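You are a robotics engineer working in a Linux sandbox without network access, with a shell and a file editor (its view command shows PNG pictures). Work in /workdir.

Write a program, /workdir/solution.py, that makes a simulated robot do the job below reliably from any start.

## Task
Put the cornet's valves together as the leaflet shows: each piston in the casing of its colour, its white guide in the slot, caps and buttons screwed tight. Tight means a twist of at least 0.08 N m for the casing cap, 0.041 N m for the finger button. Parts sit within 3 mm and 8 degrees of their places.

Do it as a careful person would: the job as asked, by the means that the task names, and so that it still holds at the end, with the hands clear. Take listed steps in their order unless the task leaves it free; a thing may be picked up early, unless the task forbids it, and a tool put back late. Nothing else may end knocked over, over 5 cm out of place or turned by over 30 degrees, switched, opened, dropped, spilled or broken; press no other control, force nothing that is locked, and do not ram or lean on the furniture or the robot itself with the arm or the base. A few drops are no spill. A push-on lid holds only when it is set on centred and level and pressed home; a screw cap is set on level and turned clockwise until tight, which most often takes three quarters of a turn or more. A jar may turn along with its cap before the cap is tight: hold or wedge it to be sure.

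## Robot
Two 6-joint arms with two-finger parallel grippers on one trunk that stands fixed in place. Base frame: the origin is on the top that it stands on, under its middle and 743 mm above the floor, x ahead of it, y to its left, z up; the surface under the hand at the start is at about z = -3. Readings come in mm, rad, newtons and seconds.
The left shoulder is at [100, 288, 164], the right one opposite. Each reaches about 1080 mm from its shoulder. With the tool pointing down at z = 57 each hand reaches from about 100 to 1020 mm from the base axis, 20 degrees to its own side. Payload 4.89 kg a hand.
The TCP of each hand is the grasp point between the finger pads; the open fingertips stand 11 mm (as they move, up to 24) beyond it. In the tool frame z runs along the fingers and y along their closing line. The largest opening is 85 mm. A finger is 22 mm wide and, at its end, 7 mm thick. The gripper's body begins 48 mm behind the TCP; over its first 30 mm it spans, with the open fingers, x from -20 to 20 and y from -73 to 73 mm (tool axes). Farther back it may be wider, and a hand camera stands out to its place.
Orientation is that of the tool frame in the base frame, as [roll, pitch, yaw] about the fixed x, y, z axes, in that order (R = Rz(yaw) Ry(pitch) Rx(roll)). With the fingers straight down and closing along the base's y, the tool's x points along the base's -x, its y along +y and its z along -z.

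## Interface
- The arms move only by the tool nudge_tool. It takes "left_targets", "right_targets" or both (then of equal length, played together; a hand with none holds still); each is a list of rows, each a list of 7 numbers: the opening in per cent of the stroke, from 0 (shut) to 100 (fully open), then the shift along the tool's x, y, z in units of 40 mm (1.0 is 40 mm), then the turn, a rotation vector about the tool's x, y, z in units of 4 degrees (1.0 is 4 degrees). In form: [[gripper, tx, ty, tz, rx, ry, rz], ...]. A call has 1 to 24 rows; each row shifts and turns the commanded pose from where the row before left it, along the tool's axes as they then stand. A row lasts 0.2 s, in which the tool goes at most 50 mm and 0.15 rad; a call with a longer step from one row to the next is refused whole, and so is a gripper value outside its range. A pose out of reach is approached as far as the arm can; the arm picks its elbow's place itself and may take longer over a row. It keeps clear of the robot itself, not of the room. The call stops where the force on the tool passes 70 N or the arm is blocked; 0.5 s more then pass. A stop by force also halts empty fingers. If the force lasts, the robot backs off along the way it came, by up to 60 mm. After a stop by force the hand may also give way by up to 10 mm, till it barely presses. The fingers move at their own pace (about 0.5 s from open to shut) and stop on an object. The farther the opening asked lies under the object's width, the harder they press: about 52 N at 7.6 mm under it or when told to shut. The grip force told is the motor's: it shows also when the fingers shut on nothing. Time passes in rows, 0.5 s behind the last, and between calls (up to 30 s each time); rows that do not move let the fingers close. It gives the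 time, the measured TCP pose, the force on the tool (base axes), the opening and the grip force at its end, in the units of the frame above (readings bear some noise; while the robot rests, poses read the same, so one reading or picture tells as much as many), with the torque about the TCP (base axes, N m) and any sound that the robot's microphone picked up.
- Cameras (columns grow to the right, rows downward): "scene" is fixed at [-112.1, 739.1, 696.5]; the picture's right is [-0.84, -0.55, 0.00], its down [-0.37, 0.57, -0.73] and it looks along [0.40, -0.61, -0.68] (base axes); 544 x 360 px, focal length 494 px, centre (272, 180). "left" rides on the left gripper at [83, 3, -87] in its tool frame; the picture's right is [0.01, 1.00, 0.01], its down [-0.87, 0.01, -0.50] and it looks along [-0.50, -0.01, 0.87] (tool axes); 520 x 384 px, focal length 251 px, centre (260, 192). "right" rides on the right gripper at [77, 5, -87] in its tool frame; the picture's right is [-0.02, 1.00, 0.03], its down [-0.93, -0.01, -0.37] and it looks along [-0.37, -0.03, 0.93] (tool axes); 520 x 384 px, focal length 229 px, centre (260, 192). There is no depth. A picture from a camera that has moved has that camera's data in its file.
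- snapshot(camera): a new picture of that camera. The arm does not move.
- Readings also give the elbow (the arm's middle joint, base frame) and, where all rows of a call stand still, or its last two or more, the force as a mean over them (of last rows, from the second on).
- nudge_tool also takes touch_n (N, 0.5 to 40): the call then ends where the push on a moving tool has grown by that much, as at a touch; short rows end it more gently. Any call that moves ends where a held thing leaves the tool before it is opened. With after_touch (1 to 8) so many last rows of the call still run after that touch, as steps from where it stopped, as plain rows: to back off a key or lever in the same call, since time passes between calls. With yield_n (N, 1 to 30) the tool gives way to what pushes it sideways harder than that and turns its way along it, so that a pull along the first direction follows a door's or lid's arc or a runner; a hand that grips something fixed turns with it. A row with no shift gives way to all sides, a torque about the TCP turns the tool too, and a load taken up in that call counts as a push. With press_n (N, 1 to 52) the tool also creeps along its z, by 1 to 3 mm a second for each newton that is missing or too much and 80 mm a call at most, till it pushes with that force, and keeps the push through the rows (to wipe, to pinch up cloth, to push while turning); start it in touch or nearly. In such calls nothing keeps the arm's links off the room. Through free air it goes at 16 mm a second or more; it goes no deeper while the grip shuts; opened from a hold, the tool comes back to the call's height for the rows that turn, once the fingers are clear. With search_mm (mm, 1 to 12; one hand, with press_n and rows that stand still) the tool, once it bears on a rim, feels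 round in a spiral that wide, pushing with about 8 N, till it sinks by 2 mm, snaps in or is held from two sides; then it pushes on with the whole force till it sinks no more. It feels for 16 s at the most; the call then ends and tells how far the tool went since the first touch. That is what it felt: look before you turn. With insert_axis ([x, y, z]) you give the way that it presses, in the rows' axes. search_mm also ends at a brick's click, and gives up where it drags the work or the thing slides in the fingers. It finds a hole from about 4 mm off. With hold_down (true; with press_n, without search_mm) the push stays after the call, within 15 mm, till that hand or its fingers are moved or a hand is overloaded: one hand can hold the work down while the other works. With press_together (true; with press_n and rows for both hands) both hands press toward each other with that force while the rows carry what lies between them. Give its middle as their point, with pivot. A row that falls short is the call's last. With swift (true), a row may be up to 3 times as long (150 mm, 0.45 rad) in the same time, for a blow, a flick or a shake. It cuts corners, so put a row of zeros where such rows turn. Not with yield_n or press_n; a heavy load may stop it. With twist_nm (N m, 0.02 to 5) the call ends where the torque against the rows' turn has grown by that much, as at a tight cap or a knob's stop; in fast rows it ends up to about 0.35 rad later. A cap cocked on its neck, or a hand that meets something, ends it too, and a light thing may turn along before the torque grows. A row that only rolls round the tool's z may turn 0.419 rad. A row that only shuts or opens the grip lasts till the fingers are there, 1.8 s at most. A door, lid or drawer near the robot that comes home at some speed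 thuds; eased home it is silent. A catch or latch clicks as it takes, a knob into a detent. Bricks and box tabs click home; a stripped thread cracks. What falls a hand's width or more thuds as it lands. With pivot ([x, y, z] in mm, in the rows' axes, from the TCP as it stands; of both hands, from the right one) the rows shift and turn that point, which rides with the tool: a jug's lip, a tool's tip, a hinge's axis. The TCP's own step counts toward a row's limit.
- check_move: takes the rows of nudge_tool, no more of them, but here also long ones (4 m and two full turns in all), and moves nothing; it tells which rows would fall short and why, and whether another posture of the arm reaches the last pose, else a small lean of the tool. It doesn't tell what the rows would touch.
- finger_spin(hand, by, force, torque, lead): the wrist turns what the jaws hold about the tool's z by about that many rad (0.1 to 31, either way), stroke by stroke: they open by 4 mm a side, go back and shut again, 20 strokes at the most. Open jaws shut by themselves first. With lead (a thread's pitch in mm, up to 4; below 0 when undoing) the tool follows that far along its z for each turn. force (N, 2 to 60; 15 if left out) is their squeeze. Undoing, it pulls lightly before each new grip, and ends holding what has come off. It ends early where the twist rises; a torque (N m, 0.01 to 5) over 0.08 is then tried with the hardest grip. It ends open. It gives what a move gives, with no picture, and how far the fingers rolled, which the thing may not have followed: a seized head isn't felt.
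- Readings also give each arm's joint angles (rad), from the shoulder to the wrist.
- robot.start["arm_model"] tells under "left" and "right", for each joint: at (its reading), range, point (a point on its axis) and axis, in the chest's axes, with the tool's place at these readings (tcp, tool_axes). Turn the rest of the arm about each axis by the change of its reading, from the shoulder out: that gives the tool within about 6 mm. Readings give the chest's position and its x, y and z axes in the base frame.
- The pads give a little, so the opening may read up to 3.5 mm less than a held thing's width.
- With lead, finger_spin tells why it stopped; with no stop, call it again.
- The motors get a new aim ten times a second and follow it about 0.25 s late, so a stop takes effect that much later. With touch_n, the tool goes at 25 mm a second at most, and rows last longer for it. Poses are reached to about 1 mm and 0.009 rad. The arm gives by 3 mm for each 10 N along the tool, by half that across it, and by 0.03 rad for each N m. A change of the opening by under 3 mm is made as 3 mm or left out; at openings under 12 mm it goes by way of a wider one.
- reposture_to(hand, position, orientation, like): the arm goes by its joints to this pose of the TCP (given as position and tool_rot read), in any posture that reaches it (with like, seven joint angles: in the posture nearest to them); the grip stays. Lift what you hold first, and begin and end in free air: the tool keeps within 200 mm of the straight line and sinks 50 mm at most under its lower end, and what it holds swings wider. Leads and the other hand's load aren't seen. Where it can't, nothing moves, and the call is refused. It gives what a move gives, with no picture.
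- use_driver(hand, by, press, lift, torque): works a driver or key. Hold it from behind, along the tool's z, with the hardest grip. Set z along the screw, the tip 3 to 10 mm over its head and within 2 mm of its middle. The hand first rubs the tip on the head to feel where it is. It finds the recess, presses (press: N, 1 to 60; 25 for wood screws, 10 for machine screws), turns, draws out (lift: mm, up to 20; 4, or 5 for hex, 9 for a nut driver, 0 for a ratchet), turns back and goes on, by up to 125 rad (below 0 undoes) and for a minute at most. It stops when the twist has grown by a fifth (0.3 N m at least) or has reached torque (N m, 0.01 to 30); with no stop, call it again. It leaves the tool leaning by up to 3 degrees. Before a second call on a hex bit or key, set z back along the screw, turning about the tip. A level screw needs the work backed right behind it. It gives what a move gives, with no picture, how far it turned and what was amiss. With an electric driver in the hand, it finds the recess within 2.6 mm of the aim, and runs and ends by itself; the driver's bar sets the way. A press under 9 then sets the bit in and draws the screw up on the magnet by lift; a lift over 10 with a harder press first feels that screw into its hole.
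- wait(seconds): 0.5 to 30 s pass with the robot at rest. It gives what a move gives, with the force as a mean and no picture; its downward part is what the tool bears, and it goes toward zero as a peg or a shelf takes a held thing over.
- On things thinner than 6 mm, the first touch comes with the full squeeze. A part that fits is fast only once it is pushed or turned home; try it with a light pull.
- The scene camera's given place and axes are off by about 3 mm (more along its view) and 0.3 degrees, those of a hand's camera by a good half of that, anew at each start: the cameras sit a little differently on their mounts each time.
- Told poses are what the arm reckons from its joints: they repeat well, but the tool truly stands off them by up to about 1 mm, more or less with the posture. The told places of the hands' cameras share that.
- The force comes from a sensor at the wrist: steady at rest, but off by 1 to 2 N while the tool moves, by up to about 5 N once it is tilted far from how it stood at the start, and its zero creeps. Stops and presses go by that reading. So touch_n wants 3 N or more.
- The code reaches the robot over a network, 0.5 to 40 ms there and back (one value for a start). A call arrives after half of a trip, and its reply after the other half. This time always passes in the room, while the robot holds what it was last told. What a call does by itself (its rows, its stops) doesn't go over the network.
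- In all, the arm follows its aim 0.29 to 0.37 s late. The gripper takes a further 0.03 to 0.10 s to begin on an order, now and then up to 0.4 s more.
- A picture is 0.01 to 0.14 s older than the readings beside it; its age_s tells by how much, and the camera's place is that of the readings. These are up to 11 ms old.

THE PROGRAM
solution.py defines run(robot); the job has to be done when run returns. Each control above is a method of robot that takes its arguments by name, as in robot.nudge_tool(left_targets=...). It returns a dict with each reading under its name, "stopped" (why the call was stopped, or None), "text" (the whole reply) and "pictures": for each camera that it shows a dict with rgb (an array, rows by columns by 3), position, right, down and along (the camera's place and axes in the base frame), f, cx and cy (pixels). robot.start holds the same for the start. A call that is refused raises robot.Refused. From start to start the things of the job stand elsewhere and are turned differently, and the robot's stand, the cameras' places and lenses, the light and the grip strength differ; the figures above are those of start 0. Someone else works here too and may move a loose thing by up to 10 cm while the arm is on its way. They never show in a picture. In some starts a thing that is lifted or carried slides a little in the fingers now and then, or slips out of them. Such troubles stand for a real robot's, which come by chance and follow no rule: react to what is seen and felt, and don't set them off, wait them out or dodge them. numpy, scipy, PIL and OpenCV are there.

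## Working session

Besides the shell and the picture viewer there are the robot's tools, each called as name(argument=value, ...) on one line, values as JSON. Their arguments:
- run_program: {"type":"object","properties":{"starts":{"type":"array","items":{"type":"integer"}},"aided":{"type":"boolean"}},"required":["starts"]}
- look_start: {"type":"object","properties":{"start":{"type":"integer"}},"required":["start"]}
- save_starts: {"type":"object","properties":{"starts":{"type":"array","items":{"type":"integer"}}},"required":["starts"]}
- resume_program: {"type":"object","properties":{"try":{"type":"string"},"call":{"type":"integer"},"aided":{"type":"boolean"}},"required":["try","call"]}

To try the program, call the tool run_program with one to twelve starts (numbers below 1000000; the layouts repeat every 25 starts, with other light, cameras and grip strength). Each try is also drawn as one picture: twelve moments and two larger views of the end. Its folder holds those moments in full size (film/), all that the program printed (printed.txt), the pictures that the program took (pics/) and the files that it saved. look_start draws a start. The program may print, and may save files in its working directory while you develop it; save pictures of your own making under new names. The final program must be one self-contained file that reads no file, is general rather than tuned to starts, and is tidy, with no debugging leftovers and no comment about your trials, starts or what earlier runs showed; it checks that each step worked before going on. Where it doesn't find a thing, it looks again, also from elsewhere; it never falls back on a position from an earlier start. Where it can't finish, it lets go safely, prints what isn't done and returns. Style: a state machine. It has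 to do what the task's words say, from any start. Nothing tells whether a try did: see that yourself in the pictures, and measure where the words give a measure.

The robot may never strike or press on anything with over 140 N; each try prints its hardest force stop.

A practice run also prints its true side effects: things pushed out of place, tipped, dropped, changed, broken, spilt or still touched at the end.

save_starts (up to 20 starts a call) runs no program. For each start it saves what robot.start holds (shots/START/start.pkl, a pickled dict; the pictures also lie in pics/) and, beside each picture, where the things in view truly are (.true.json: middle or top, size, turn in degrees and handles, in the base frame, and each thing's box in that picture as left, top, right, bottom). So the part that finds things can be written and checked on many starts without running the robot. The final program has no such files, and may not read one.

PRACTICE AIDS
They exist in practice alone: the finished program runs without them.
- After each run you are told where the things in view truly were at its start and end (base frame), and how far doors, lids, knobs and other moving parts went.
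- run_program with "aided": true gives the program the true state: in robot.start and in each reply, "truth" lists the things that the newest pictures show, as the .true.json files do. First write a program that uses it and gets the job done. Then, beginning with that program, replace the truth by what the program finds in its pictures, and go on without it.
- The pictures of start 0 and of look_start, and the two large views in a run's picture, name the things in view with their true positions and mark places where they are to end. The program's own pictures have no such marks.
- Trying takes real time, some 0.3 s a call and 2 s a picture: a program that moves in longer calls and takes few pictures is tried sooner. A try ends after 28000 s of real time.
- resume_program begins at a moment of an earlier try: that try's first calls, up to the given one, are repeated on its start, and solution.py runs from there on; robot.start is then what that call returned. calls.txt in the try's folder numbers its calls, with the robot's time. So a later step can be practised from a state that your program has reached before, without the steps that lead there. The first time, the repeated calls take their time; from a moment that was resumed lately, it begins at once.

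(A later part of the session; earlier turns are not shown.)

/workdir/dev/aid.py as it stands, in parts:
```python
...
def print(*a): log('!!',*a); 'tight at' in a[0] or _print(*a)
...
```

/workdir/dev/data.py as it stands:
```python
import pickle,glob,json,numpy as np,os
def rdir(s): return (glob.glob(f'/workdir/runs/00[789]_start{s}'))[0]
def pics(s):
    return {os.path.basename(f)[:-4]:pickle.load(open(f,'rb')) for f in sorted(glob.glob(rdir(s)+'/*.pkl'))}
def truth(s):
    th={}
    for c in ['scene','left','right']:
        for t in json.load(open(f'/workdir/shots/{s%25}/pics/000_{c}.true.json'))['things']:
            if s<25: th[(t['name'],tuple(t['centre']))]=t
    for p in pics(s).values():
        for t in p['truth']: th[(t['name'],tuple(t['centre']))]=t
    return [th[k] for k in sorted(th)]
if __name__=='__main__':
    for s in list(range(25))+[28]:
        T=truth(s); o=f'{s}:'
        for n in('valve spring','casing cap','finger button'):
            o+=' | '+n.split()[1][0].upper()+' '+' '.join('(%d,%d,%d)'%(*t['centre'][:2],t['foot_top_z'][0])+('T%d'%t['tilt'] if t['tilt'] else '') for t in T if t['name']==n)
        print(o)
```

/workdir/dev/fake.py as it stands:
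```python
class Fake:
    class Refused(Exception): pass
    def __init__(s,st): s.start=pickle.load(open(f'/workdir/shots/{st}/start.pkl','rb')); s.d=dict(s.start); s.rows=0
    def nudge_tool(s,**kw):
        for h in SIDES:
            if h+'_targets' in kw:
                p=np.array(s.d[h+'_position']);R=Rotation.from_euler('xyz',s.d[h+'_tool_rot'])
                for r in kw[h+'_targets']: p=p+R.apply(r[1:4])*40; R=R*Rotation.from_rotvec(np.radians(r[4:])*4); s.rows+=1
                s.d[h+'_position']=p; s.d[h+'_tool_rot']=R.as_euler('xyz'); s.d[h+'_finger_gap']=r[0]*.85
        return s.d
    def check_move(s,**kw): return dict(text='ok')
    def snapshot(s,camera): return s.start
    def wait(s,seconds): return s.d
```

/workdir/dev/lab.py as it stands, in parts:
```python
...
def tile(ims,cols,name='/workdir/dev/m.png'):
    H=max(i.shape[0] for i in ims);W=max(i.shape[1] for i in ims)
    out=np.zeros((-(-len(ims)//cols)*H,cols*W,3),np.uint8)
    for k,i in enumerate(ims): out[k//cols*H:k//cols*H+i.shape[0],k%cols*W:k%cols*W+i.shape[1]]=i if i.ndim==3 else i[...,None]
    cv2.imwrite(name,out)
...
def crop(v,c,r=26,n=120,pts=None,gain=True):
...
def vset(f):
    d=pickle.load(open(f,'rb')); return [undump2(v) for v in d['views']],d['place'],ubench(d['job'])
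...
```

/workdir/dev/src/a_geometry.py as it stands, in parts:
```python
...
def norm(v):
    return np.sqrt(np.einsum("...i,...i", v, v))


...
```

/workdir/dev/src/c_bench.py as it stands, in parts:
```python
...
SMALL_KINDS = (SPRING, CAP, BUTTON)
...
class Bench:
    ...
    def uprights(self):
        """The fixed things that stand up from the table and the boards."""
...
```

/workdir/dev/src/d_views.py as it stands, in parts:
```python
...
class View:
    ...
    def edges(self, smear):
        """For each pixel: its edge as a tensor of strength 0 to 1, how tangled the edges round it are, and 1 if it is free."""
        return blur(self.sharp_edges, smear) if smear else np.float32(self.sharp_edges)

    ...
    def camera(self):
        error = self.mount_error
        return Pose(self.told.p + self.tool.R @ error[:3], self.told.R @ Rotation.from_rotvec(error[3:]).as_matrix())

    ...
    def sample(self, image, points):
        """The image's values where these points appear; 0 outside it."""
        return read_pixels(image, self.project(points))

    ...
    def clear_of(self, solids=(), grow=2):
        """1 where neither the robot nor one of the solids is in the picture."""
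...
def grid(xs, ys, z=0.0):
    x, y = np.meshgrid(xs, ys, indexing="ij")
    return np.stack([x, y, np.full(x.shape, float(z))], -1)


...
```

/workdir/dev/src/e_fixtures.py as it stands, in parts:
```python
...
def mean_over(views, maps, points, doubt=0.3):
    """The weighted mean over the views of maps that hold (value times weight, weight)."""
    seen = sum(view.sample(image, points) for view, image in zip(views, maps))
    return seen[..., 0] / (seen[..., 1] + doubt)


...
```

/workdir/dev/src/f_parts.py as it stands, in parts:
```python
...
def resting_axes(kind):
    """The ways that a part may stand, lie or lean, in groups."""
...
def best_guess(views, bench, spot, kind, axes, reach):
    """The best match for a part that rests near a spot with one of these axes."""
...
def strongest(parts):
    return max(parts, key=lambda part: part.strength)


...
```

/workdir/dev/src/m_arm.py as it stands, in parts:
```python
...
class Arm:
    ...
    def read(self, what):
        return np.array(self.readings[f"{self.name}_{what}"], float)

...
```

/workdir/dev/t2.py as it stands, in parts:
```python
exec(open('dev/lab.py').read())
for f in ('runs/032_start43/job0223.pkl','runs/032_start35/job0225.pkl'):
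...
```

```bash
cd /workdir && cat > dev/t.py <<'EOF'
exec(open('dev/lab.py').read())
ims=[]
for s,c,n0 in ((31,(165,-139,-3),0),(34,(286,-201,9),0),(35,(483,-384,-3),440)):
    c=np.array(c,float); R=[]
    for f in sorted(glob.glob(f'runs/035_start{s}/views*.pkl')):
        if int(f[-8:-4])<n0: continue
        V,pl,b=vset(f)
        if norm(pl-c)>260: continue
        cl=[v.clear_of(b.uprights()) for v in V]; sh=[float(v.sample(k,c))*min(220/norm(c-v.camera.p),1)**2 for v,k in zip(V,cl)]
        maps=[np.dstack([v.edges(1.5)[...,3]*k,k]) for v,k in zip(V,cl)]; G=c+grid(np.arange(-9,10,3),np.arange(-9,10,3)); t=mean_over(V,maps,G,1.0).max()
        W=[v for v,x in zip(V,sh) if x>0]
        if len(W)<2: continue
        g=strongest(best_guess(W,b,c,k,a,6) for k in SMALL_KINDS for a in resting_axes(k))
        print(s,f[-8:-4],pl,np.array(sh),'tangle %.3f'%t,g.kind.name,round(g.tilt),round(g.strength)); R.append((sum(sh),[crop(v,c,30,150) for v in (V*2)[:4]]))
    for _,i in sorted(R,key=lambda r:-r[0])[:2]: ims+=i
tile(ims,8)
EOF
OMP_NUM_THREADS=1 python3 dev/t.py; grep -B8 -A6 "cap is not where" runs/035_start35/log.txt | cut -c1-140
```

```text
31 0492 [ 224.   -188.      3.79] [0.97 1.   1.   0.66] tangle 0.324 button 0 21
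31 0720 [  99.   -113.     -2.31] [1.   1.   0.91 0.92] tangle 0.307 button 0 22
31 0805 [330.   -89.    -2.31] [0.55 0.   0.57 0.2 ] tangle 0.420 button 0 1
31 1069 [-40.     1.     1.02] [0.   0.26 0.23 0.  ] tangle 0.375 button 156 14
31 1263 [221.    52.    12.46] [0.   0.28 0.4  0.46] tangle 0.438 button 0 5
34 0800 [ 381.   -116.      0.93] [0.   1.   0.66 0.86] tangle 0.312 button 90 5
35 0447 [ 531.  -334.    -2.6] [1. 1. 1. 1.] tangle 0.232 cap 0 12
35 0468 [ 281.  -420.    -2.6] [0.   0.51 0.5  0.  ] tangle 0.309 cap 0 25
35 0603 [ 272.  -309.     5.4] [0.48 0.   0.46 0.  ] tangle 0.266 cap 0 44
35 1144 [ 515.  -173.     2.1] [0.   0.   0.39 0.43] tangle 0.270 cap 0 32
427 EXAMINE right t696 cpu40 mem446
447   views right 4 [ 531.  -334.    -2.6] | true casing cap [-48.  -50.   -0.4] T0 Y-144.0
447   rec button[ 522.4 -339.2    1.7] T24 s-5 | true casing cap [-39.4 -44.8  -4.7] T0 Y-144.0
447 CHOOSE cap red cap[ 281.  -420.    -2.6] T0 s36
447 EXAMINE left t729 cpu42 mem446
468   views left 4 [ 281.  -420.    -2.6] | true casing cap [ 0.   0.  -0.4] T0 Y-68.0
468   rec cap[ 281.5 -419.7   -2.8] T0 s68 | true casing cap [-0.5 -0.3 -0.2] T0 Y-68.0
468 PICK left t765 cpu45 mem446
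474 !! Setback: the cap is not where it was seen.
474 RECOVER left t780 cpu45 mem446
475 CHOOSE cap red cap[ 281.5 -419.7   -2.8] T0 s68
475 EXAMINE left t781 cpu45 mem446
493   views left 4 [ 281.5 -419.7   -2.8] | true casing cap [-0.5 -0.3 -0.2] T0 Y-68.0
493   rec cap[ 281.4 -420.1   -3.1] T3 s67 | true casing cap [-0.4  0.1  0.1] T0 Y-68.0
493 PICK left t809 cpu47 mem446
```

View /workdir/dev/m.png

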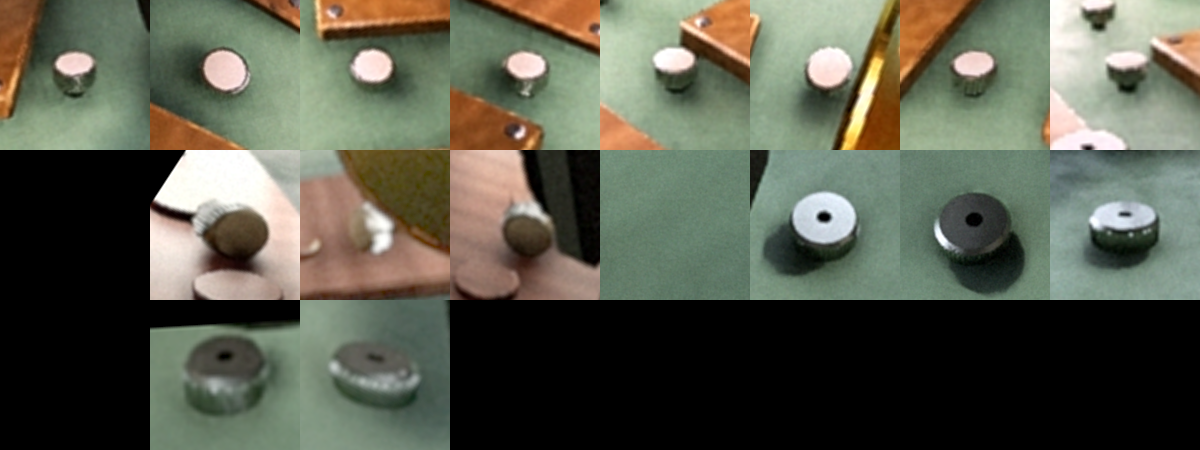

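```bash
cd /workdir && wc -l dev/src/*.py && cat dev/src/z_job.py
```

```text
  207 dev/src/a_geometry.py
   88 dev/src/b_robot_model.py
  218 dev/src/c_bench.py
  115 dev/src/d_views.py
  247 dev/src/e_fixtures.py
  172 dev/src/f_parts.py
  301 dev/src/m_arm.py
  133 dev/src/n_plans.py
  142 dev/src/p_fitting.py
  313 dev/src/z_job.py
 1936 total


# -------------------------------------------------------------------------------- the state machine

# Where the left hand looks from at first: x, y, z, yaw, pitch. The right hand mirrors it.
SURVEY = ((300, 158, 290, -35, 35), (340, 10, 290, 15, 45), (340, 60, 320, -5, 15), (350, 80, 310, -170, 0),
          (130, 140, 305, -150, 0), (230, 50, 280, 0, 0), (200, 170, 280, 110, 0), (230, 270, 280, 60, 20),
          (330, 290, 305, 90, 20), (480, 235, 320, 110, 20))


class State(enum.Enum):
    SURVEY = enum.auto()
    SIGHT_VALVES = enum.auto()
    CHOOSE = enum.auto()
    SEARCH = enum.auto()
    EXAMINE = enum.auto()
    PICK = enum.auto()
    CARRY = enum.auto()
    SET_DOWN = enum.auto()
    INSERT = enum.auto()
    TIGHTEN = enum.auto()
    RELEASE = enum.auto()
    CHECK = enum.auto()
    RECOVER = enum.auto()
    FINISH = enum.auto()
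    END = enum.auto()


# How often a state may be entered with no part fitted in between.
MOST_VISITS = {State.SURVEY: 4, State.SEARCH: 25, State.EXAMINE: 30, State.INSERT: 6, State.RECOVER: 10}


class Job:
    """Each state is the method of its name, which gives the next state or raises a Setback."""

    def __init__(self, robot):
        self.bench, readings = Bench(), dict(robot.start)
        self.arms = left, right = [Arm(robot, readings, self.bench, name) for name in SIDES]
        left.other, right.other = right, left
        self.visits = collections.Counter()
        self.overview = {arm: [] for arm in self.arms}
        self.spots = grid(*(np.arange(low, high, 3) for low, high in zip(*BENCH_AREA)))
        self.hope = np.ones(self.spots.shape[:2])       # how likely it is that a part lies unnoticed on each spot
        self.arm = right
        self.kind = self.part = self.valve = self.fitting = None
        self.misfits = 0        # failed tries at fitting the part as it is now held

    def run(self):
        state = State.SURVEY
        while state is not State.END:
            self.visits[state] += 1
            if self.visits[state] > MOST_VISITS.get(state, math.inf):
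                state = State.FINISH
            try:
                state = getattr(self, state.name.lower())()
            except Setback as setback:
                print(f"Setback: {setback}.")
                state = State.RECOVER

    # Getting to know the bench

    def survey(self):
        bench, again = self.bench, self.visits[State.SURVEY] - 1
        for arm in reversed(self.arms):
            for x, y, z, yaw, pitch in SURVEY:
                place = np.array([x + 15.0 * again, y * arm.side, z + 25 * again])
                if arm.travel(Pose(place, tool_axes((yaw - 12 * again) * arm.side, pitch))):
                    self.overview[arm].append(arm.look())
        views = sum(self.overview.values(), [])
        leaflet = find_leaflet(views, bench.level)
        for arm in self.arms:
            leaflet = leaflet and calibrate_camera(self.overview[arm], leaflet)
        bench.leaflet = leaflet
        if not leaflet or not find_boards(views, bench):
            raise Setback("the leaflet, the cornet and the racks were not all found")
        bench.fixed = bench.fixed_things()
        return State.SIGHT_VALVES

    def sight_valves(self):
        bench, views = self.bench, []
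        bench.parts = [Part(PISTON, bench.size, bench.rack.at((x, 0, RACK_FLOOR + PISTON.height / 2))) for x in RACK_PLACES]
        for arm in self.arms:
            own = arm.look_around(bench.cornet.at((RIM_HEIGHT + 2) * UP), 10, 5, (-15, 0, 15, 30))
            arm.cornet, match = fit_rims(own, bench.cornet) if len(own) > 2 else (None, 0)
            if match < 0.28:
                raise Setback(f"the {arm.name} hand's camera does not make out the casings")
            views += own
        size = np.mean([arm.cornet.size for arm in self.arms])
        for arm in self.arms:
            arm.cornet = Fixture(arm.cornet.at(RIM_HEIGHT * UP) - size * RIM_HEIGHT * UP, arm.cornet.yaw, size)
        bench.settle(Fixture(np.mean([arm.cornet.origin for arm in self.arms], 0), self.arm.cornet.yaw, size))
        colours = name_colours([tint_of(views, bench.cornet.at((0, y, RIM_HEIGHT - 20)), 11.7 * size) for y in CASING_PLACES])
        bench.valves = sorted(map(Valve, CASING_PLACES, colours), key=lambda valve: -abs(valve.place))
        self.spots[..., 2] = bench.floor(self.spots)
        self.take_stock(sum(self.overview.values(), []), 0.2, 60)
        return State.CHOOSE

    def take_stock(self, views, sharp_enough=1.8, most=10):
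        """Replaces the guesses at small parts wherever these views show the table well."""
        sharpness = sum(view.sample(view.clear_of(self.bench.uprights()), self.spots + 8 * UP)
                        * np.minimum(220 / norm(self.spots - view.camera.p), 1) ** 2 for view in views)
        self.hope *= np.exp(-np.minimum(sharpness, 3))
        shown = sharpness > sharp_enough
        kept = [part for part in self.bench.parts
                if part.kind is PISTON or not shown.flat[np.argmin(norm((self.spots - part.centre)[..., :2]))]]
        self.bench.parts = kept + [guess for guess in spot_parts(views, self.bench, self.spots, shown, most)
                                   if not any(guess.overlaps(part) for part in kept)]

    def suspect(self, place):
        """Something that was here has gone, most likely not far."""
        self.hope += 2 / (1 + (norm((self.spots - place)[..., :2]) / 110) ** 4)

    # Finding the next part

    def choose(self):
        self.fitting = None
        self.valve = min(self.bench.valves, key=lambda valve: len(valve.parts))
        if not self.valve.lacks:
            return State.FINISH
        self.kind = self.valve.lacks[0]

        def promise(part):
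            if part.kind is self.kind:
                return part.strength
            return part.strength / 2 if not part.examined and part.strength < 20 and self.kind is not PISTON else 0

        self.part = max(self.bench.parts, key=promise, default=None)
        if not self.part or promise(self.part) < 4:
            return State.SEARCH
        arms = self.arms_near(self.part.centre)
        self.arm, _ = next(grasps(arms, self.part, self.valve, 12), (arms[0], None))
        return State.EXAMINE

    def arms_near(self, place):
        return sorted(self.arms, key=lambda arm: -arm.side * place[1])

    def close_views(self, arm, place, radius, without=None):
        views = arm.look_around(place, radius, 4, without=without)
        return views if len(views) > 2 else views + arm.other.look_around(place, radius, 4 - len(views), without=without)

    def search(self):
        spot = self.spots.reshape(-1, 3)[np.argmax(blur(self.hope, 12) * self.hope ** 0.3)]
        views = self.close_views(self.arms_near(spot)[0], spot + 10 * UP, 25)
        self.hope[norm(self.spots - spot) < 45] *= 0.3
        if len(views) > 1:
            self.take_stock(views)
        return State.CHOOSE

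    def examine(self):
        bench, guess = self.bench, self.part
        views, part = [], replace(guess, strength=0)
        for arm in (self.arm, self.arm.other):
            views += self.close_views(arm, guess.at(62) if guess.kind is PISTON else guess.centre, 10, guess)
            if len(views) > 1:
                part = refine(views, guess, (2, 2, 1), 0) if guess.kind is PISTON else recognise(views, bench, guess.centre)
            if not CONVINCING / 2 < part.strength < 2.2 * CONVINCING:
                break
        if len(views) > 1:
            self.take_stock(views)
        part = replace(part.straightened(), examined=True)
        bench.parts = [other for other in bench.parts if not other.overlaps(guess) and not other.overlaps(part)]
        if part.strength < CONVINCING:
            if guess.strength > 2 * CONVINCING:
                self.suspect(guess.centre)
            return State.CHOOSE
        bench.parts.append(part)
        if part.kind is PISTON:
            bench.parts[-1] = part = self.read_piston(part, views)
            self.valve = next(valve for valve in bench.valves if valve.colour == part.colour)
        self.part = part
        return State.PICK if part.kind is self.kind is self.valve.lacks[0] else State.CHOOSE

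    def read_piston(self, piston, views):
        """The piston with its colour and the way of its guide, for which the camera goes round it as far as needed."""
        for _ in range(5):
            ways, contrast, facing = guide_profile(views, piston)
            best = np.argmax(contrast)
            if contrast[best] > 0.6 and facing[best] > 0.93:
                break
            side = ways[best if contrast[best] > 0.45 and facing[best] <= 0.93 else np.argmin(facing)]
            views = views + self.arm.look_around(piston.at(62), 10, 1, (-40, -20, 0, 20, 40), piston, side + 0.7 * UP)
        if contrast[best] < 0.4:
            raise Setback("the piston's guide was not seen")
        colour, = name_colours([tint_of(views, piston.at(52), 8.3 * piston.size, piston.axis)])
        return replace(piston, colour=colour, guide=ways[best])

    # Handling it

    def pick(self):
        part = self.part
        for arm, visit in itertools.islice(grasps([self.arm, self.arm.other], part, self.valve), 40):
            if arm.travel(visit.hover, visit.pose, visit.opening):
                break
        else:
            self.bench.parts[self.bench.parts.index(part)] = replace(part, strength=CONVINCING + 0.1)
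            raise Setback(f"no hand gets at the {part.kind.name}")
        self.arm = arm
        blocked = arm.feel(visit.pose, 4, 3.0) and norm(arm.pose.p - visit.pose.p) > 3
        if blocked or not arm.close_on(part):
            arm.let_go(visit.opening)
            arm.move(visit.hover)
            self.suspect(part.centre)
            raise Setback(f"the {part.kind.name} is not where it was seen")
        self.bench.parts.remove(part)
        self.misfits = 0
        arm.held = part.seen_from(arm.pose).between_pads()
        arm.go(line_between(arm.aim, visit.hover, 6))
        return State.CARRY

    def carry(self):
        arm = self.arm
        for visit in itertools.islice(fittings(arm, arm.held, self.valve, self.bench.solids()), 8):
            if arm.travel(visit.hover, visit.pose):
                self.check_piston_in_hand()
                self.fitting = Fitting(arm, self.valve, visit)
                return State.INSERT
        return State.SET_DOWN

    def check_piston_in_hand(self):
        """A piston is long, so its foot goes far astray if it tips in the fingers. With other parts, feeling will do."""
        arm, before = self.arm, self.arm.held
        if before.kind is PISTON:
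            arm.held = seen_in_hand(arm.look(), before)
            if arm.held is not before:
                raise Setback("the piston has slid in the fingers")

    def set_down(self):
        arm, solids, spots = self.arm, self.bench.solids(), free_spots(self.arm)
        for stance in STANCES:
            for visit in itertools.islice(restings(arm, arm.held, stance, spots, solids), 6):
                if arm.travel(visit.hover, visit.pose):
                    self.check_piston_in_hand()
                    arm.feel(visit.pose, 3, 2.0)
                    self.bench.parts.append(arm.held.carried_by(arm.pose))
                    arm.let_go(visit.opening)
                    arm.go(line_between(arm.aim, visit.hover, 6))
                    return State.CHOOSE
        raise Setback(f"there is no room to set the {arm.held.kind.name} down")

    def insert(self):
        if not self.fitting.insert():
            self.misfits += 1
            raise Setback(f"the {self.kind.name} does not go to its seat in the {self.valve.colour} valve")
        return State.TIGHTEN if self.kind.twist else State.RELEASE

    def tighten(self):
        twist = self.fitting.tighten()
        if not twist:
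            self.misfits += 1
            raise Setback(f"the {self.kind.name} of the {self.valve.colour} valve does not get tight")
        print(f"The {self.valve.colour} valve's {self.kind.name} is tight at {twist:.2f} N m.")
        return State.RELEASE

    def release(self):
        arm, kind = self.arm, self.kind
        arm.let_go(self.fitting.visit.opening)
        if kind is SPRING and arm.close_on(self.fitting.hold):
            arm.held = self.fitting.hold
            raise Setback("the spring has not dropped into its casing")
        self.valve.parts.append(Part(kind, self.bench.size, self.valve.at(self.bench.cornet, kind.seat + kind.height / 2)))
        arm.back_off()
        return State.CHECK

    def check(self):
        """Presses on the fitted part with the fingertips, which seats a piston and tells how high the part sits."""
        arm, kind = self.arm, self.kind
        if kind is not SPRING:
            opening = 13.0 if kind is CAP else 0.0
            on_top = Pose.putting((0, 0 if opening else 3.5, fingertip(opening)), self.valve.at(arm.cornet, kind.seat + kind.height),
                                  axes_round(-UP, self.fitting.visit.pose.R[:, 0]))
            if arm.travel(on_top.shifted(22 * UP), on_top, opening):
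                for push in (FIRM / 2, HARD):
                    arm.feel(on_top.shifted(-(GIVE * push + 4) * UP), push, 1.5)
                    proud = arm.pose.p[2] - on_top.p[2]
                    if proud < 1.5:
                        break
                arm.move(on_top.shifted(25 * UP))
                if proud > 3:
                    self.part = replace(self.part, centre=self.valve.parts.pop().centre + proud * UP, axis=UP,
                                        guide=heading(arm.cornet.yaw + 180) if kind is PISTON else None)
                    self.bench.parts.append(self.part)
                    return State.PICK
        self.visits.clear()
        return State.CHOOSE

    # When something went wrong, and the end

    def recover(self):
        if not self.bench.valves:
            return State.SURVEY
        arm = self.arm
        if arm.held and not arm.grips(arm.held):
            self.suspect(arm.pose.p)
            arm.held = None
        arm.back_off()
        if not arm.held:
            return State.CHOOSE
        return State.SET_DOWN if self.misfits > (self.kind is PISTON) else State.CARRY

    def finish(self):
        for step in [self.recover, lambda: self.arm.held and self.set_down()] + [arm.park for arm in self.arms]:
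            with contextlib.suppress(Setback):
                step()
        missing = [f"the {valve.colour} valve's {kind.name}" for valve in self.bench.valves for kind in valve.lacks]
        if not self.bench.valves:
            print("Not done: the cornet's valves were not found.")
        else:
            print(f"Not done: {', '.join(missing)}." if missing else "The valves are put together.")
        return State.END


def run(robot):
    Job(robot).run()
```

```bash
cd /workdir && cat dev/src/f_parts.py dev/src/d_views.py
```

```text
# ---------------------------------------------------------------------------- recognising the parts

# What a probe adds to the evidence: weights of the edge along it, of any edge, of tangled edges; and a constant.
EDGE, QUIET, TANGLED = (1.5, -0.5, 0, -0.22), (0, -0.5, 0, 0.13), (0, 0, 0.6, -0.17)
COIL, COIL_OUTLINE = (0.2, 0.2, 0.4, -0.28), (1.0, 0, 0, -0.22)
VIEW_ANGLES = np.arange(0, 181, 4)


@functools.cache
def probes(kind):
    """Where a part shows edges and where it shows none, in a frame whose x is turned toward the camera.

    Gives the probes' places, directions and scoring, and their weights for each angle between axis and sight.
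    """
    rows = []

    def ring(height, radius, scoring, weight, outside=False, step=3.0):
        ways = heading(np.linspace(0, 360, max(8, round(2 * math.pi * radius / step)), endpoint=False))
        rows.extend((radius * way + height * UP, np.cross(UP, way), scoring, weight * 2 * math.pi * radius / len(ways), outside) for way in ways)

    for height, radius, weight in kind.rings:
        ring(height, radius, EDGE, weight)
    for height, radius in kind.plain:
        ring(height, radius, QUIET, 1, step=5)
    for low, high, radius in kind.sections:
        count = max(3, round((high - low) / 5))
        for height, sign in itertools.product(np.linspace(low, high, 2 * count + 1)[1::2], (-1, 1)):
            rows.append(((0, sign * radius, height), UP, COIL_OUTLINE if kind is SPRING else EDGE, (high - low) / count, False))
            rows.append(((0, sign * (radius + 3.5), height), UP, QUIET, (high - low) / count, True))
            if kind is SPRING:
                rows.extend(((x, sign * y, height), EY, COIL, 3, False) for x, y in ((0, 5), (4, 2), (-4, 2)))
        ring(low - 2.5, radius + 2.5, QUIET, 1, True, 5)
        ring(high + 2.5, radius + 2.5, QUIET, 1, True, 5)
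    if kind is BUTTON:
        ring(6, 5.5, TANGLED, 1)
    places, ways, scoring, lengths, outside = (np.array(column, float) for column in zip(*rows))
    sights = heading(VIEW_ANGLES)[:, [1, 2, 0]]
    solids = [Cone(low * UP, high * UP, radius) for low, high, radius in kind.sections]
    gaps = np.array([distance_to(solids, places[:, None] + sight * np.arange(-40, 40, 0.5)[:, None]) for sight in sights])
    shown = np.where(outside, gaps.min(-1) > 2.3, (gaps[..., 80:].min(-1) > -0.25) | (scoring[:, 2] > 0) & (kind is SPRING))
    return places - kind.height / 2 * UP, ways, scoring, shown * lengths * norm(np.cross(ways, sights[:, None]))


def evidence(views, kind, size, centres, axes, smear=0.0):
    """How strongly the views speak for a part at each of these centres; axes is one axis or one for each centre."""
    places, ways, scoring, weights = probes(kind)
    sums = []
    for view in views:
        sight = unit(view.camera.p - centres)
        frames = np.swapaxes(axes_round(axes, sight + 1e-6), -1, -2)
        edges = view.edges(round(2 * smear * view.focal / norm(view.camera.p - centres.mean(0))) / 2)
        along, strength, tangle, clear = view.read_edges(edges, centres[:, None] + size * places @ frames, ways @ frames)
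        values = along * scoring[:, 0] + strength * scoring[:, 1] + tangle * scoring[:, 2] + clear * scoring[:, 3]
        index = angle_between(axes, sight)[:, None] / VIEW_ANGLES[1] * 0.9999
        below = index[:, 0].astype(int)
        sums.append(dot(values, weights[below] * (1 - index % 1) + weights[below + 1] * (index % 1)))
    return np.mean(np.minimum(sums, np.sort(sums, 0)[-min(2, len(views))] + 15), 0) - kind.chance / (1 + smear)


def refine(views, part, shift, lean, supports=()):
    """The part moved and tilted, by about that many mm and degrees, to where it matches best and rests on the supports."""
    sideways = np.radians(across(part.axis))
    hull = part.spheres()[:, :3] - part.centre

    def score(rows, smear):
        centres, tilts = part.centre + rows[:, :3], rows[:, 3:] @ sideways
        total = evidence(views, part.kind, part.size, centres, unit(part.axis + tilts), smear)
        if supports:
            turns = Rotation.from_rotvec(np.cross(part.axis, unit(part.axis + tilts))).as_matrix()
            gaps = distance_to(supports, Pose(centres, turns).out(hull), 12.0).min(-1)
            total -= 6 * np.maximum(np.abs(gaps) - 1.2, 0) + np.minimum(norm(rows[:, 3:]) * 0.4, 3)
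        return total

    best, spread = np.zeros(5), np.r_[np.broadcast_to(shift, 3), lean, lean]
    for smear, share in ((0.8, 1), (0, 0.35)):
        best, strength = maximise(lambda rows: score(rows, smear), best, share * spread, 5, 100)
    return replace(part, centre=part.centre + best[:3], axis=unit(part.axis + best[3:] @ sideways), strength=strength)


def resting_height(kind, axis):
    """How high a part's centre is over its lowest point."""
    return np.max([radius * norm(axis[..., :2]) - (height - kind.height / 2) * axis[..., 2]
                   for *ends, radius in kind.sections for height in ends], 0)


def resting_axes(kind):
    """The ways that a part may stand, lie or lean, in groups."""
    if kind is PISTON:
        return [[UP], heading(np.arange(0, 360, 8))]
    if kind is SPRING:
        return [[UP], heading(np.arange(0, 180, 15))]
    leaning = unit(UP + 0.45 * heading(np.arange(0, 360, 45)))
    return [[UP], [-UP], heading(np.arange(0, 360, 24)), np.r_[leaning, -leaning]]


def best_guess(views, bench, spot, kind, axes, reach):
    """The best match for a part that rests near a spot with one of these axes."""
    floor = spot * [1, 1, 0] + grid(*[np.arange(-reach, reach + 1, 2)] * 2).reshape(-1, 3)
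    floor[:, 2] = bench.floor(floor)
    axes = np.repeat(axes, len(floor), 0)
    centres = np.resize(floor, axes.shape) + bench.size * np.outer(resting_height(kind, axes), UP)
    scores = evidence(views, kind, bench.size, centres, axes, 1.0)
    return Part(kind, bench.size, centres[np.argmax(scores)], axes[np.argmax(scores)], strength=scores.max())


def recognise(views, bench, spot, kinds=SMALL_KINDS, reach=10.0):
    """The likeliest part near a spot."""
    supports = [solid for solid in bench.fixed if solid.distance(spot) < 80]
    found = [refine(views, best_guess(views, bench, spot, kind, axes, reach), (1.5, 1.5, 2), 7, supports)
             for kind in kinds for axes in resting_axes(kind)]
    return strongest(found)


def strongest(parts):
    return max(parts, key=lambda part: part.strength)


def spot_parts(views, bench, spots, wanted, most):
    """Rough guesses at the small parts on the wanted spots of a grid. They lie where the edges are tangled."""
    clears = [view.clear_of(bench.uprights()) for view in views]
    maps = [np.dstack([view.edges(1.5)[..., 3] * clear, clear]) for view, clear in zip(views, clears)]
    tangle = np.max([mean_over(views, maps, spots + height * UP, 1.0) for height in (6, 12, 20)], 0)
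    peaks = (tangle == ndimage.maximum_filter(tangle, 7)) & (tangle > 0.05) & wanted
    guesses = []
    for spot in spots[peaks][np.argsort(-tangle[peaks])][:most]:
        showing = [view for view, clear in zip(views, clears) if view.sample(clear, spot + 8 * UP) > 0.9]
        nearest = sorted(showing, key=lambda view: norm(view.camera.p - spot))[:8]
        if len(nearest) > 1:
            guesses.append(strongest(best_guess(nearest, bench, spot, kind, axes, 10 if len(axes) == 1 else 6)
                                     for kind in SMALL_KINDS for axes in resting_axes(kind)))
    return [guess for guess in guesses
            if guess is strongest(other for other in guesses if other.overlaps(guess))]


def guide_profile(views, piston):
    """For the ways round a piston: how much whiter it is there than on both sides, and how squarely it is seen."""
    ways = heading(np.arange(360))[:, :2] @ np.array(across(piston.axis))
    points = np.array([piston.at(height) + GUIDE_RADIUS * piston.size * ways for height in GUIDE_HEIGHTS])
    contrasts, facings = [], []
    for view in views:
        white = ndimage.uniform_filter1d(view.sample(np.log(view.rgb.min(-1) + np.float32(12)), points).mean(0), 17, mode="wrap")
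        sides = np.array([np.roll(white, 21), np.roll(white, -21)])
        contrasts.append(white - (sides.max(0) + sides.mean(0)) / 2)
        sight = unit(view.camera.p - points.mean((0, 1)))
        facings.append(ways @ sight / max(norm(np.cross(sight, piston.axis)), 0.55) * view.sample(view.clear_of(), points[0]))
    weights = np.maximum(np.array(facings) - 0.45, 0) ** 2
    return ways, np.sum(weights * contrasts, 0) / (weights.sum(0) + 0.02), np.max(facings, 0)


def seen_in_hand(view, hold):
    """How a part sits between the pads: as before, unless the picture shows clearly that it has slid or tipped."""
    pinch, spread = hold.at(hold.kind.height - hold.kind.bite / 2), np.array([4.0, 4.0, 7.0])

    def moved(rows):
        turns = turn(EY, rows[..., 2])
        return pinch + rows[..., :2] @ [EX, UP] + turns @ (hold.centre - pinch), turns @ hold.axis

    def score(rows, smear=0.0):
        centres, axes = moved(rows)
        match = evidence([view], hold.kind, hold.size, view.tool.out(centres), axes @ view.tool.R.T, smear)
        return match - 3 * np.abs(rows / spread).sum(-1)

    rng = np.random.default_rng(0)
    unmoved = score(rng.uniform(-1, 1, (200, 3)) * (1.2, 1.5, 1.0)).max()
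    rows = rng.standard_normal((4000, 3)) * spread * 1.3
    fits = [maximise(score, row, spread / 4, 6, 100) for row in rows[np.argsort(-score(rows, 0.8))[:5]]]
    best, match = max(fits, key=lambda fit: fit[1])
    centre, axis = moved(best)
    seen = replace(hold, centre=centre, axis=axis)
    return seen if match > unmoved + 4 and norm(seen.at(0) - hold.at(0)) > 3.5 else hold


# ---------------------------------------------------------------------------------------- pictures

class View:
    """A picture of a hand camera. Its mount error is shared by all pictures of that camera."""

    def __init__(self, picture, tool, opening, mount_error, arms):
        self.rgb = np.ascontiguousarray(picture["rgb"], np.uint8)
        self.told = Pose(np.array(picture["position"], float), np.array([picture[key] for key in ("right", "down", "along")]).T)
        self.focal, self.middle = picture["f"], np.array([picture["cx"], picture["cy"]]) - 0.5
        self.tool, self.opening, self.mount_error, self.arms = tool, opening, mount_error, arms
        logs = np.log(self.rgb.astype(np.float32) + 12)
        self.shade = logs.mean(-1)
        self.tint = logs @ np.array([[0.707, 0.408], [-0.707, 0.408], [0, -0.816]], np.float32)

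    def sharp_edges(self):
        colour = np.dstack([self.shade, 0.8 * blur(self.tint, 1)])
        tensor = edge_tensor(colour - 0.5 * blur(colour, 3), 0.6)
        strength = tensor[..., :1] + tensor[..., 2:]
        scale = strength ** 2 + (0.025 + 2.2 * np.percentile(strength[:200], 30)) ** 2
        uu, uv, vv = np.moveaxis(blur(tensor * strength / scale, 2), -1, 0)
        tensor *= strength / (scale + 0.5 * blur(strength, 3)[..., None] ** 2)
        channels = np.dstack([tensor, uu + vv - np.hypot(uu - vv, 2 * uv), np.ones_like(uu)])
        return np.float16(channels * self.clear_of()[..., None])

    @functools.lru_cache(12)
    def edges(self, smear):
        """For each pixel: its edge as a tensor of strength 0 to 1, how tangled the edges round it are, and 1 if it is free."""
        return blur(self.sharp_edges, smear) if smear else np.float32(self.sharp_edges)

    @property
    def camera(self):
        error = self.mount_error
        return Pose(self.told.p + self.tool.R @ error[:3], self.told.R @ Rotation.from_rotvec(error[3:]).as_matrix())

    def project(self, points):
        local = self.camera.into(points)
        return local[..., :2] / np.maximum(local[..., 2:], 1e-3) * self.focal + self.middle

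    def sample(self, image, points):
        """The image's values where these points appear; 0 outside it."""
        return read_pixels(image, self.project(points))

    def read_edges(self, edges, points, ways):
        """At each point: the strength of the edge along its way, that of any edge, and the map's other channels."""
        camera = self.camera
        x, y, z = np.moveaxis(camera.into(points), -1, 0).astype(np.float32)
        a, b, c = np.moveaxis(ways @ camera.R, -1, 0).astype(np.float32)
        u, v = a * z - x * c, b * z - y * c
        pixels = np.stack([x, y], -1) * (self.focal / np.maximum(z, 1))[..., None] + np.float32(self.middle)
        uu, uv, vv, *others = np.moveaxis(read_pixels(edges, pixels), -1, 0)
        return (uu * v * v - 2 * uv * u * v + vv * u * u) / (u * u + v * v + 1e-6), uu + vv, *others

    def covered(self, hulls, grow):
        """The pixels that convex things cover."""
        mask, camera = np.zeros(self.rgb.shape[:2], np.uint8), self.camera
        for hull in hulls:
            local = camera.into(hull)
            front, back = local[local[:, 2] > 8], local[local[:, 2] <= 8, None]
            if len(front):
                cut = front + (back - front) * (front[:, 2:] - 8) / (front[:, 2:] - back[..., 2:])
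                local = np.r_[front, cut.reshape(-1, 3)]
                outline = cv2.convexHull(np.rint(local[:, :2] / local[:, 2:] * self.focal + self.middle).astype(np.int32))
                cv2.fillConvexPoly(mask, outline, 1)
        return cv2.dilate(mask, disc(grow)) > 0

    def clear_of(self, solids=(), grow=2):
        """1 where neither the robot nor one of the solids is in the picture."""
        corners = np.array(list(itertools.product((-0.8, 0.8), repeat=3)))
        hand = [self.tool.out((piece[:, None, :3] + piece[:, None, 3:] * corners).reshape(-1, 3))
                for piece in finger_pieces(self.opening) + [HAND_BODY[:3]]]
        robot = self.covered(hand + [link.hull for link in self.arms], 5)
        return (~robot & ~self.covered([solid.hull for solid in solids], grow)).astype(np.float32)


def read_pixels(image, pixels):
    flat = np.clip(pixels.reshape(-1, 2), -9, 9999).astype(np.float32)
    rows = np.pad(flat, ((0, -len(flat) % 1024), (0, 0))).reshape(-1, 1024, 2)
    values = cv2.remap(image, rows, None, cv2.INTER_LINEAR)
    return values.reshape(-1, *image.shape[2:])[:len(flat)].reshape(pixels.shape[:-1] + image.shape[2:])


def edge_tensor(channels, sigma):
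    """For each pixel, the direction of its edge as a tensor (uu, uv, vv) whose trace is the edge's strength."""
    dv, du = np.gradient(blur(channels, sigma).reshape(channels.shape), axis=(0, 1))
    tensor = np.dstack([dot(du, du), dot(du, dv), dot(dv, dv)])
    return tensor / np.sqrt(tensor[..., :1] + tensor[..., 2:] + 1e-6)


def disc(radius):
    span = np.arange(-int(radius), int(radius) + 1)
    return (np.hypot(span, span[:, None]) <= radius + 0.3).astype(np.uint8)


def blur(image, sigma):
    return cv2.GaussianBlur(np.asarray(image, np.float32), (0, 0), sigma)


def grid(xs, ys, z=0.0):
    x, y = np.meshgrid(xs, ys, indexing="ij")
    return np.stack([x, y, np.full(x.shape, float(z))], -1)


def border(low, high, step):
    """Points round a rectangle, and the outward direction at each."""
    points, outward = [], []
    for axis, sign in itertools.product((0, 1), (-1, 1)):
        for along in np.arange(low[1 - axis] + step / 2, high[1 - axis], step):
            point = np.zeros(3)
            point[axis], point[1 - axis] = (high if sign > 0 else low)[axis], along
            points.append(point)
            outward.append(sign * np.eye(3)[axis])
    return np.array(points), np.array(outward)
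```

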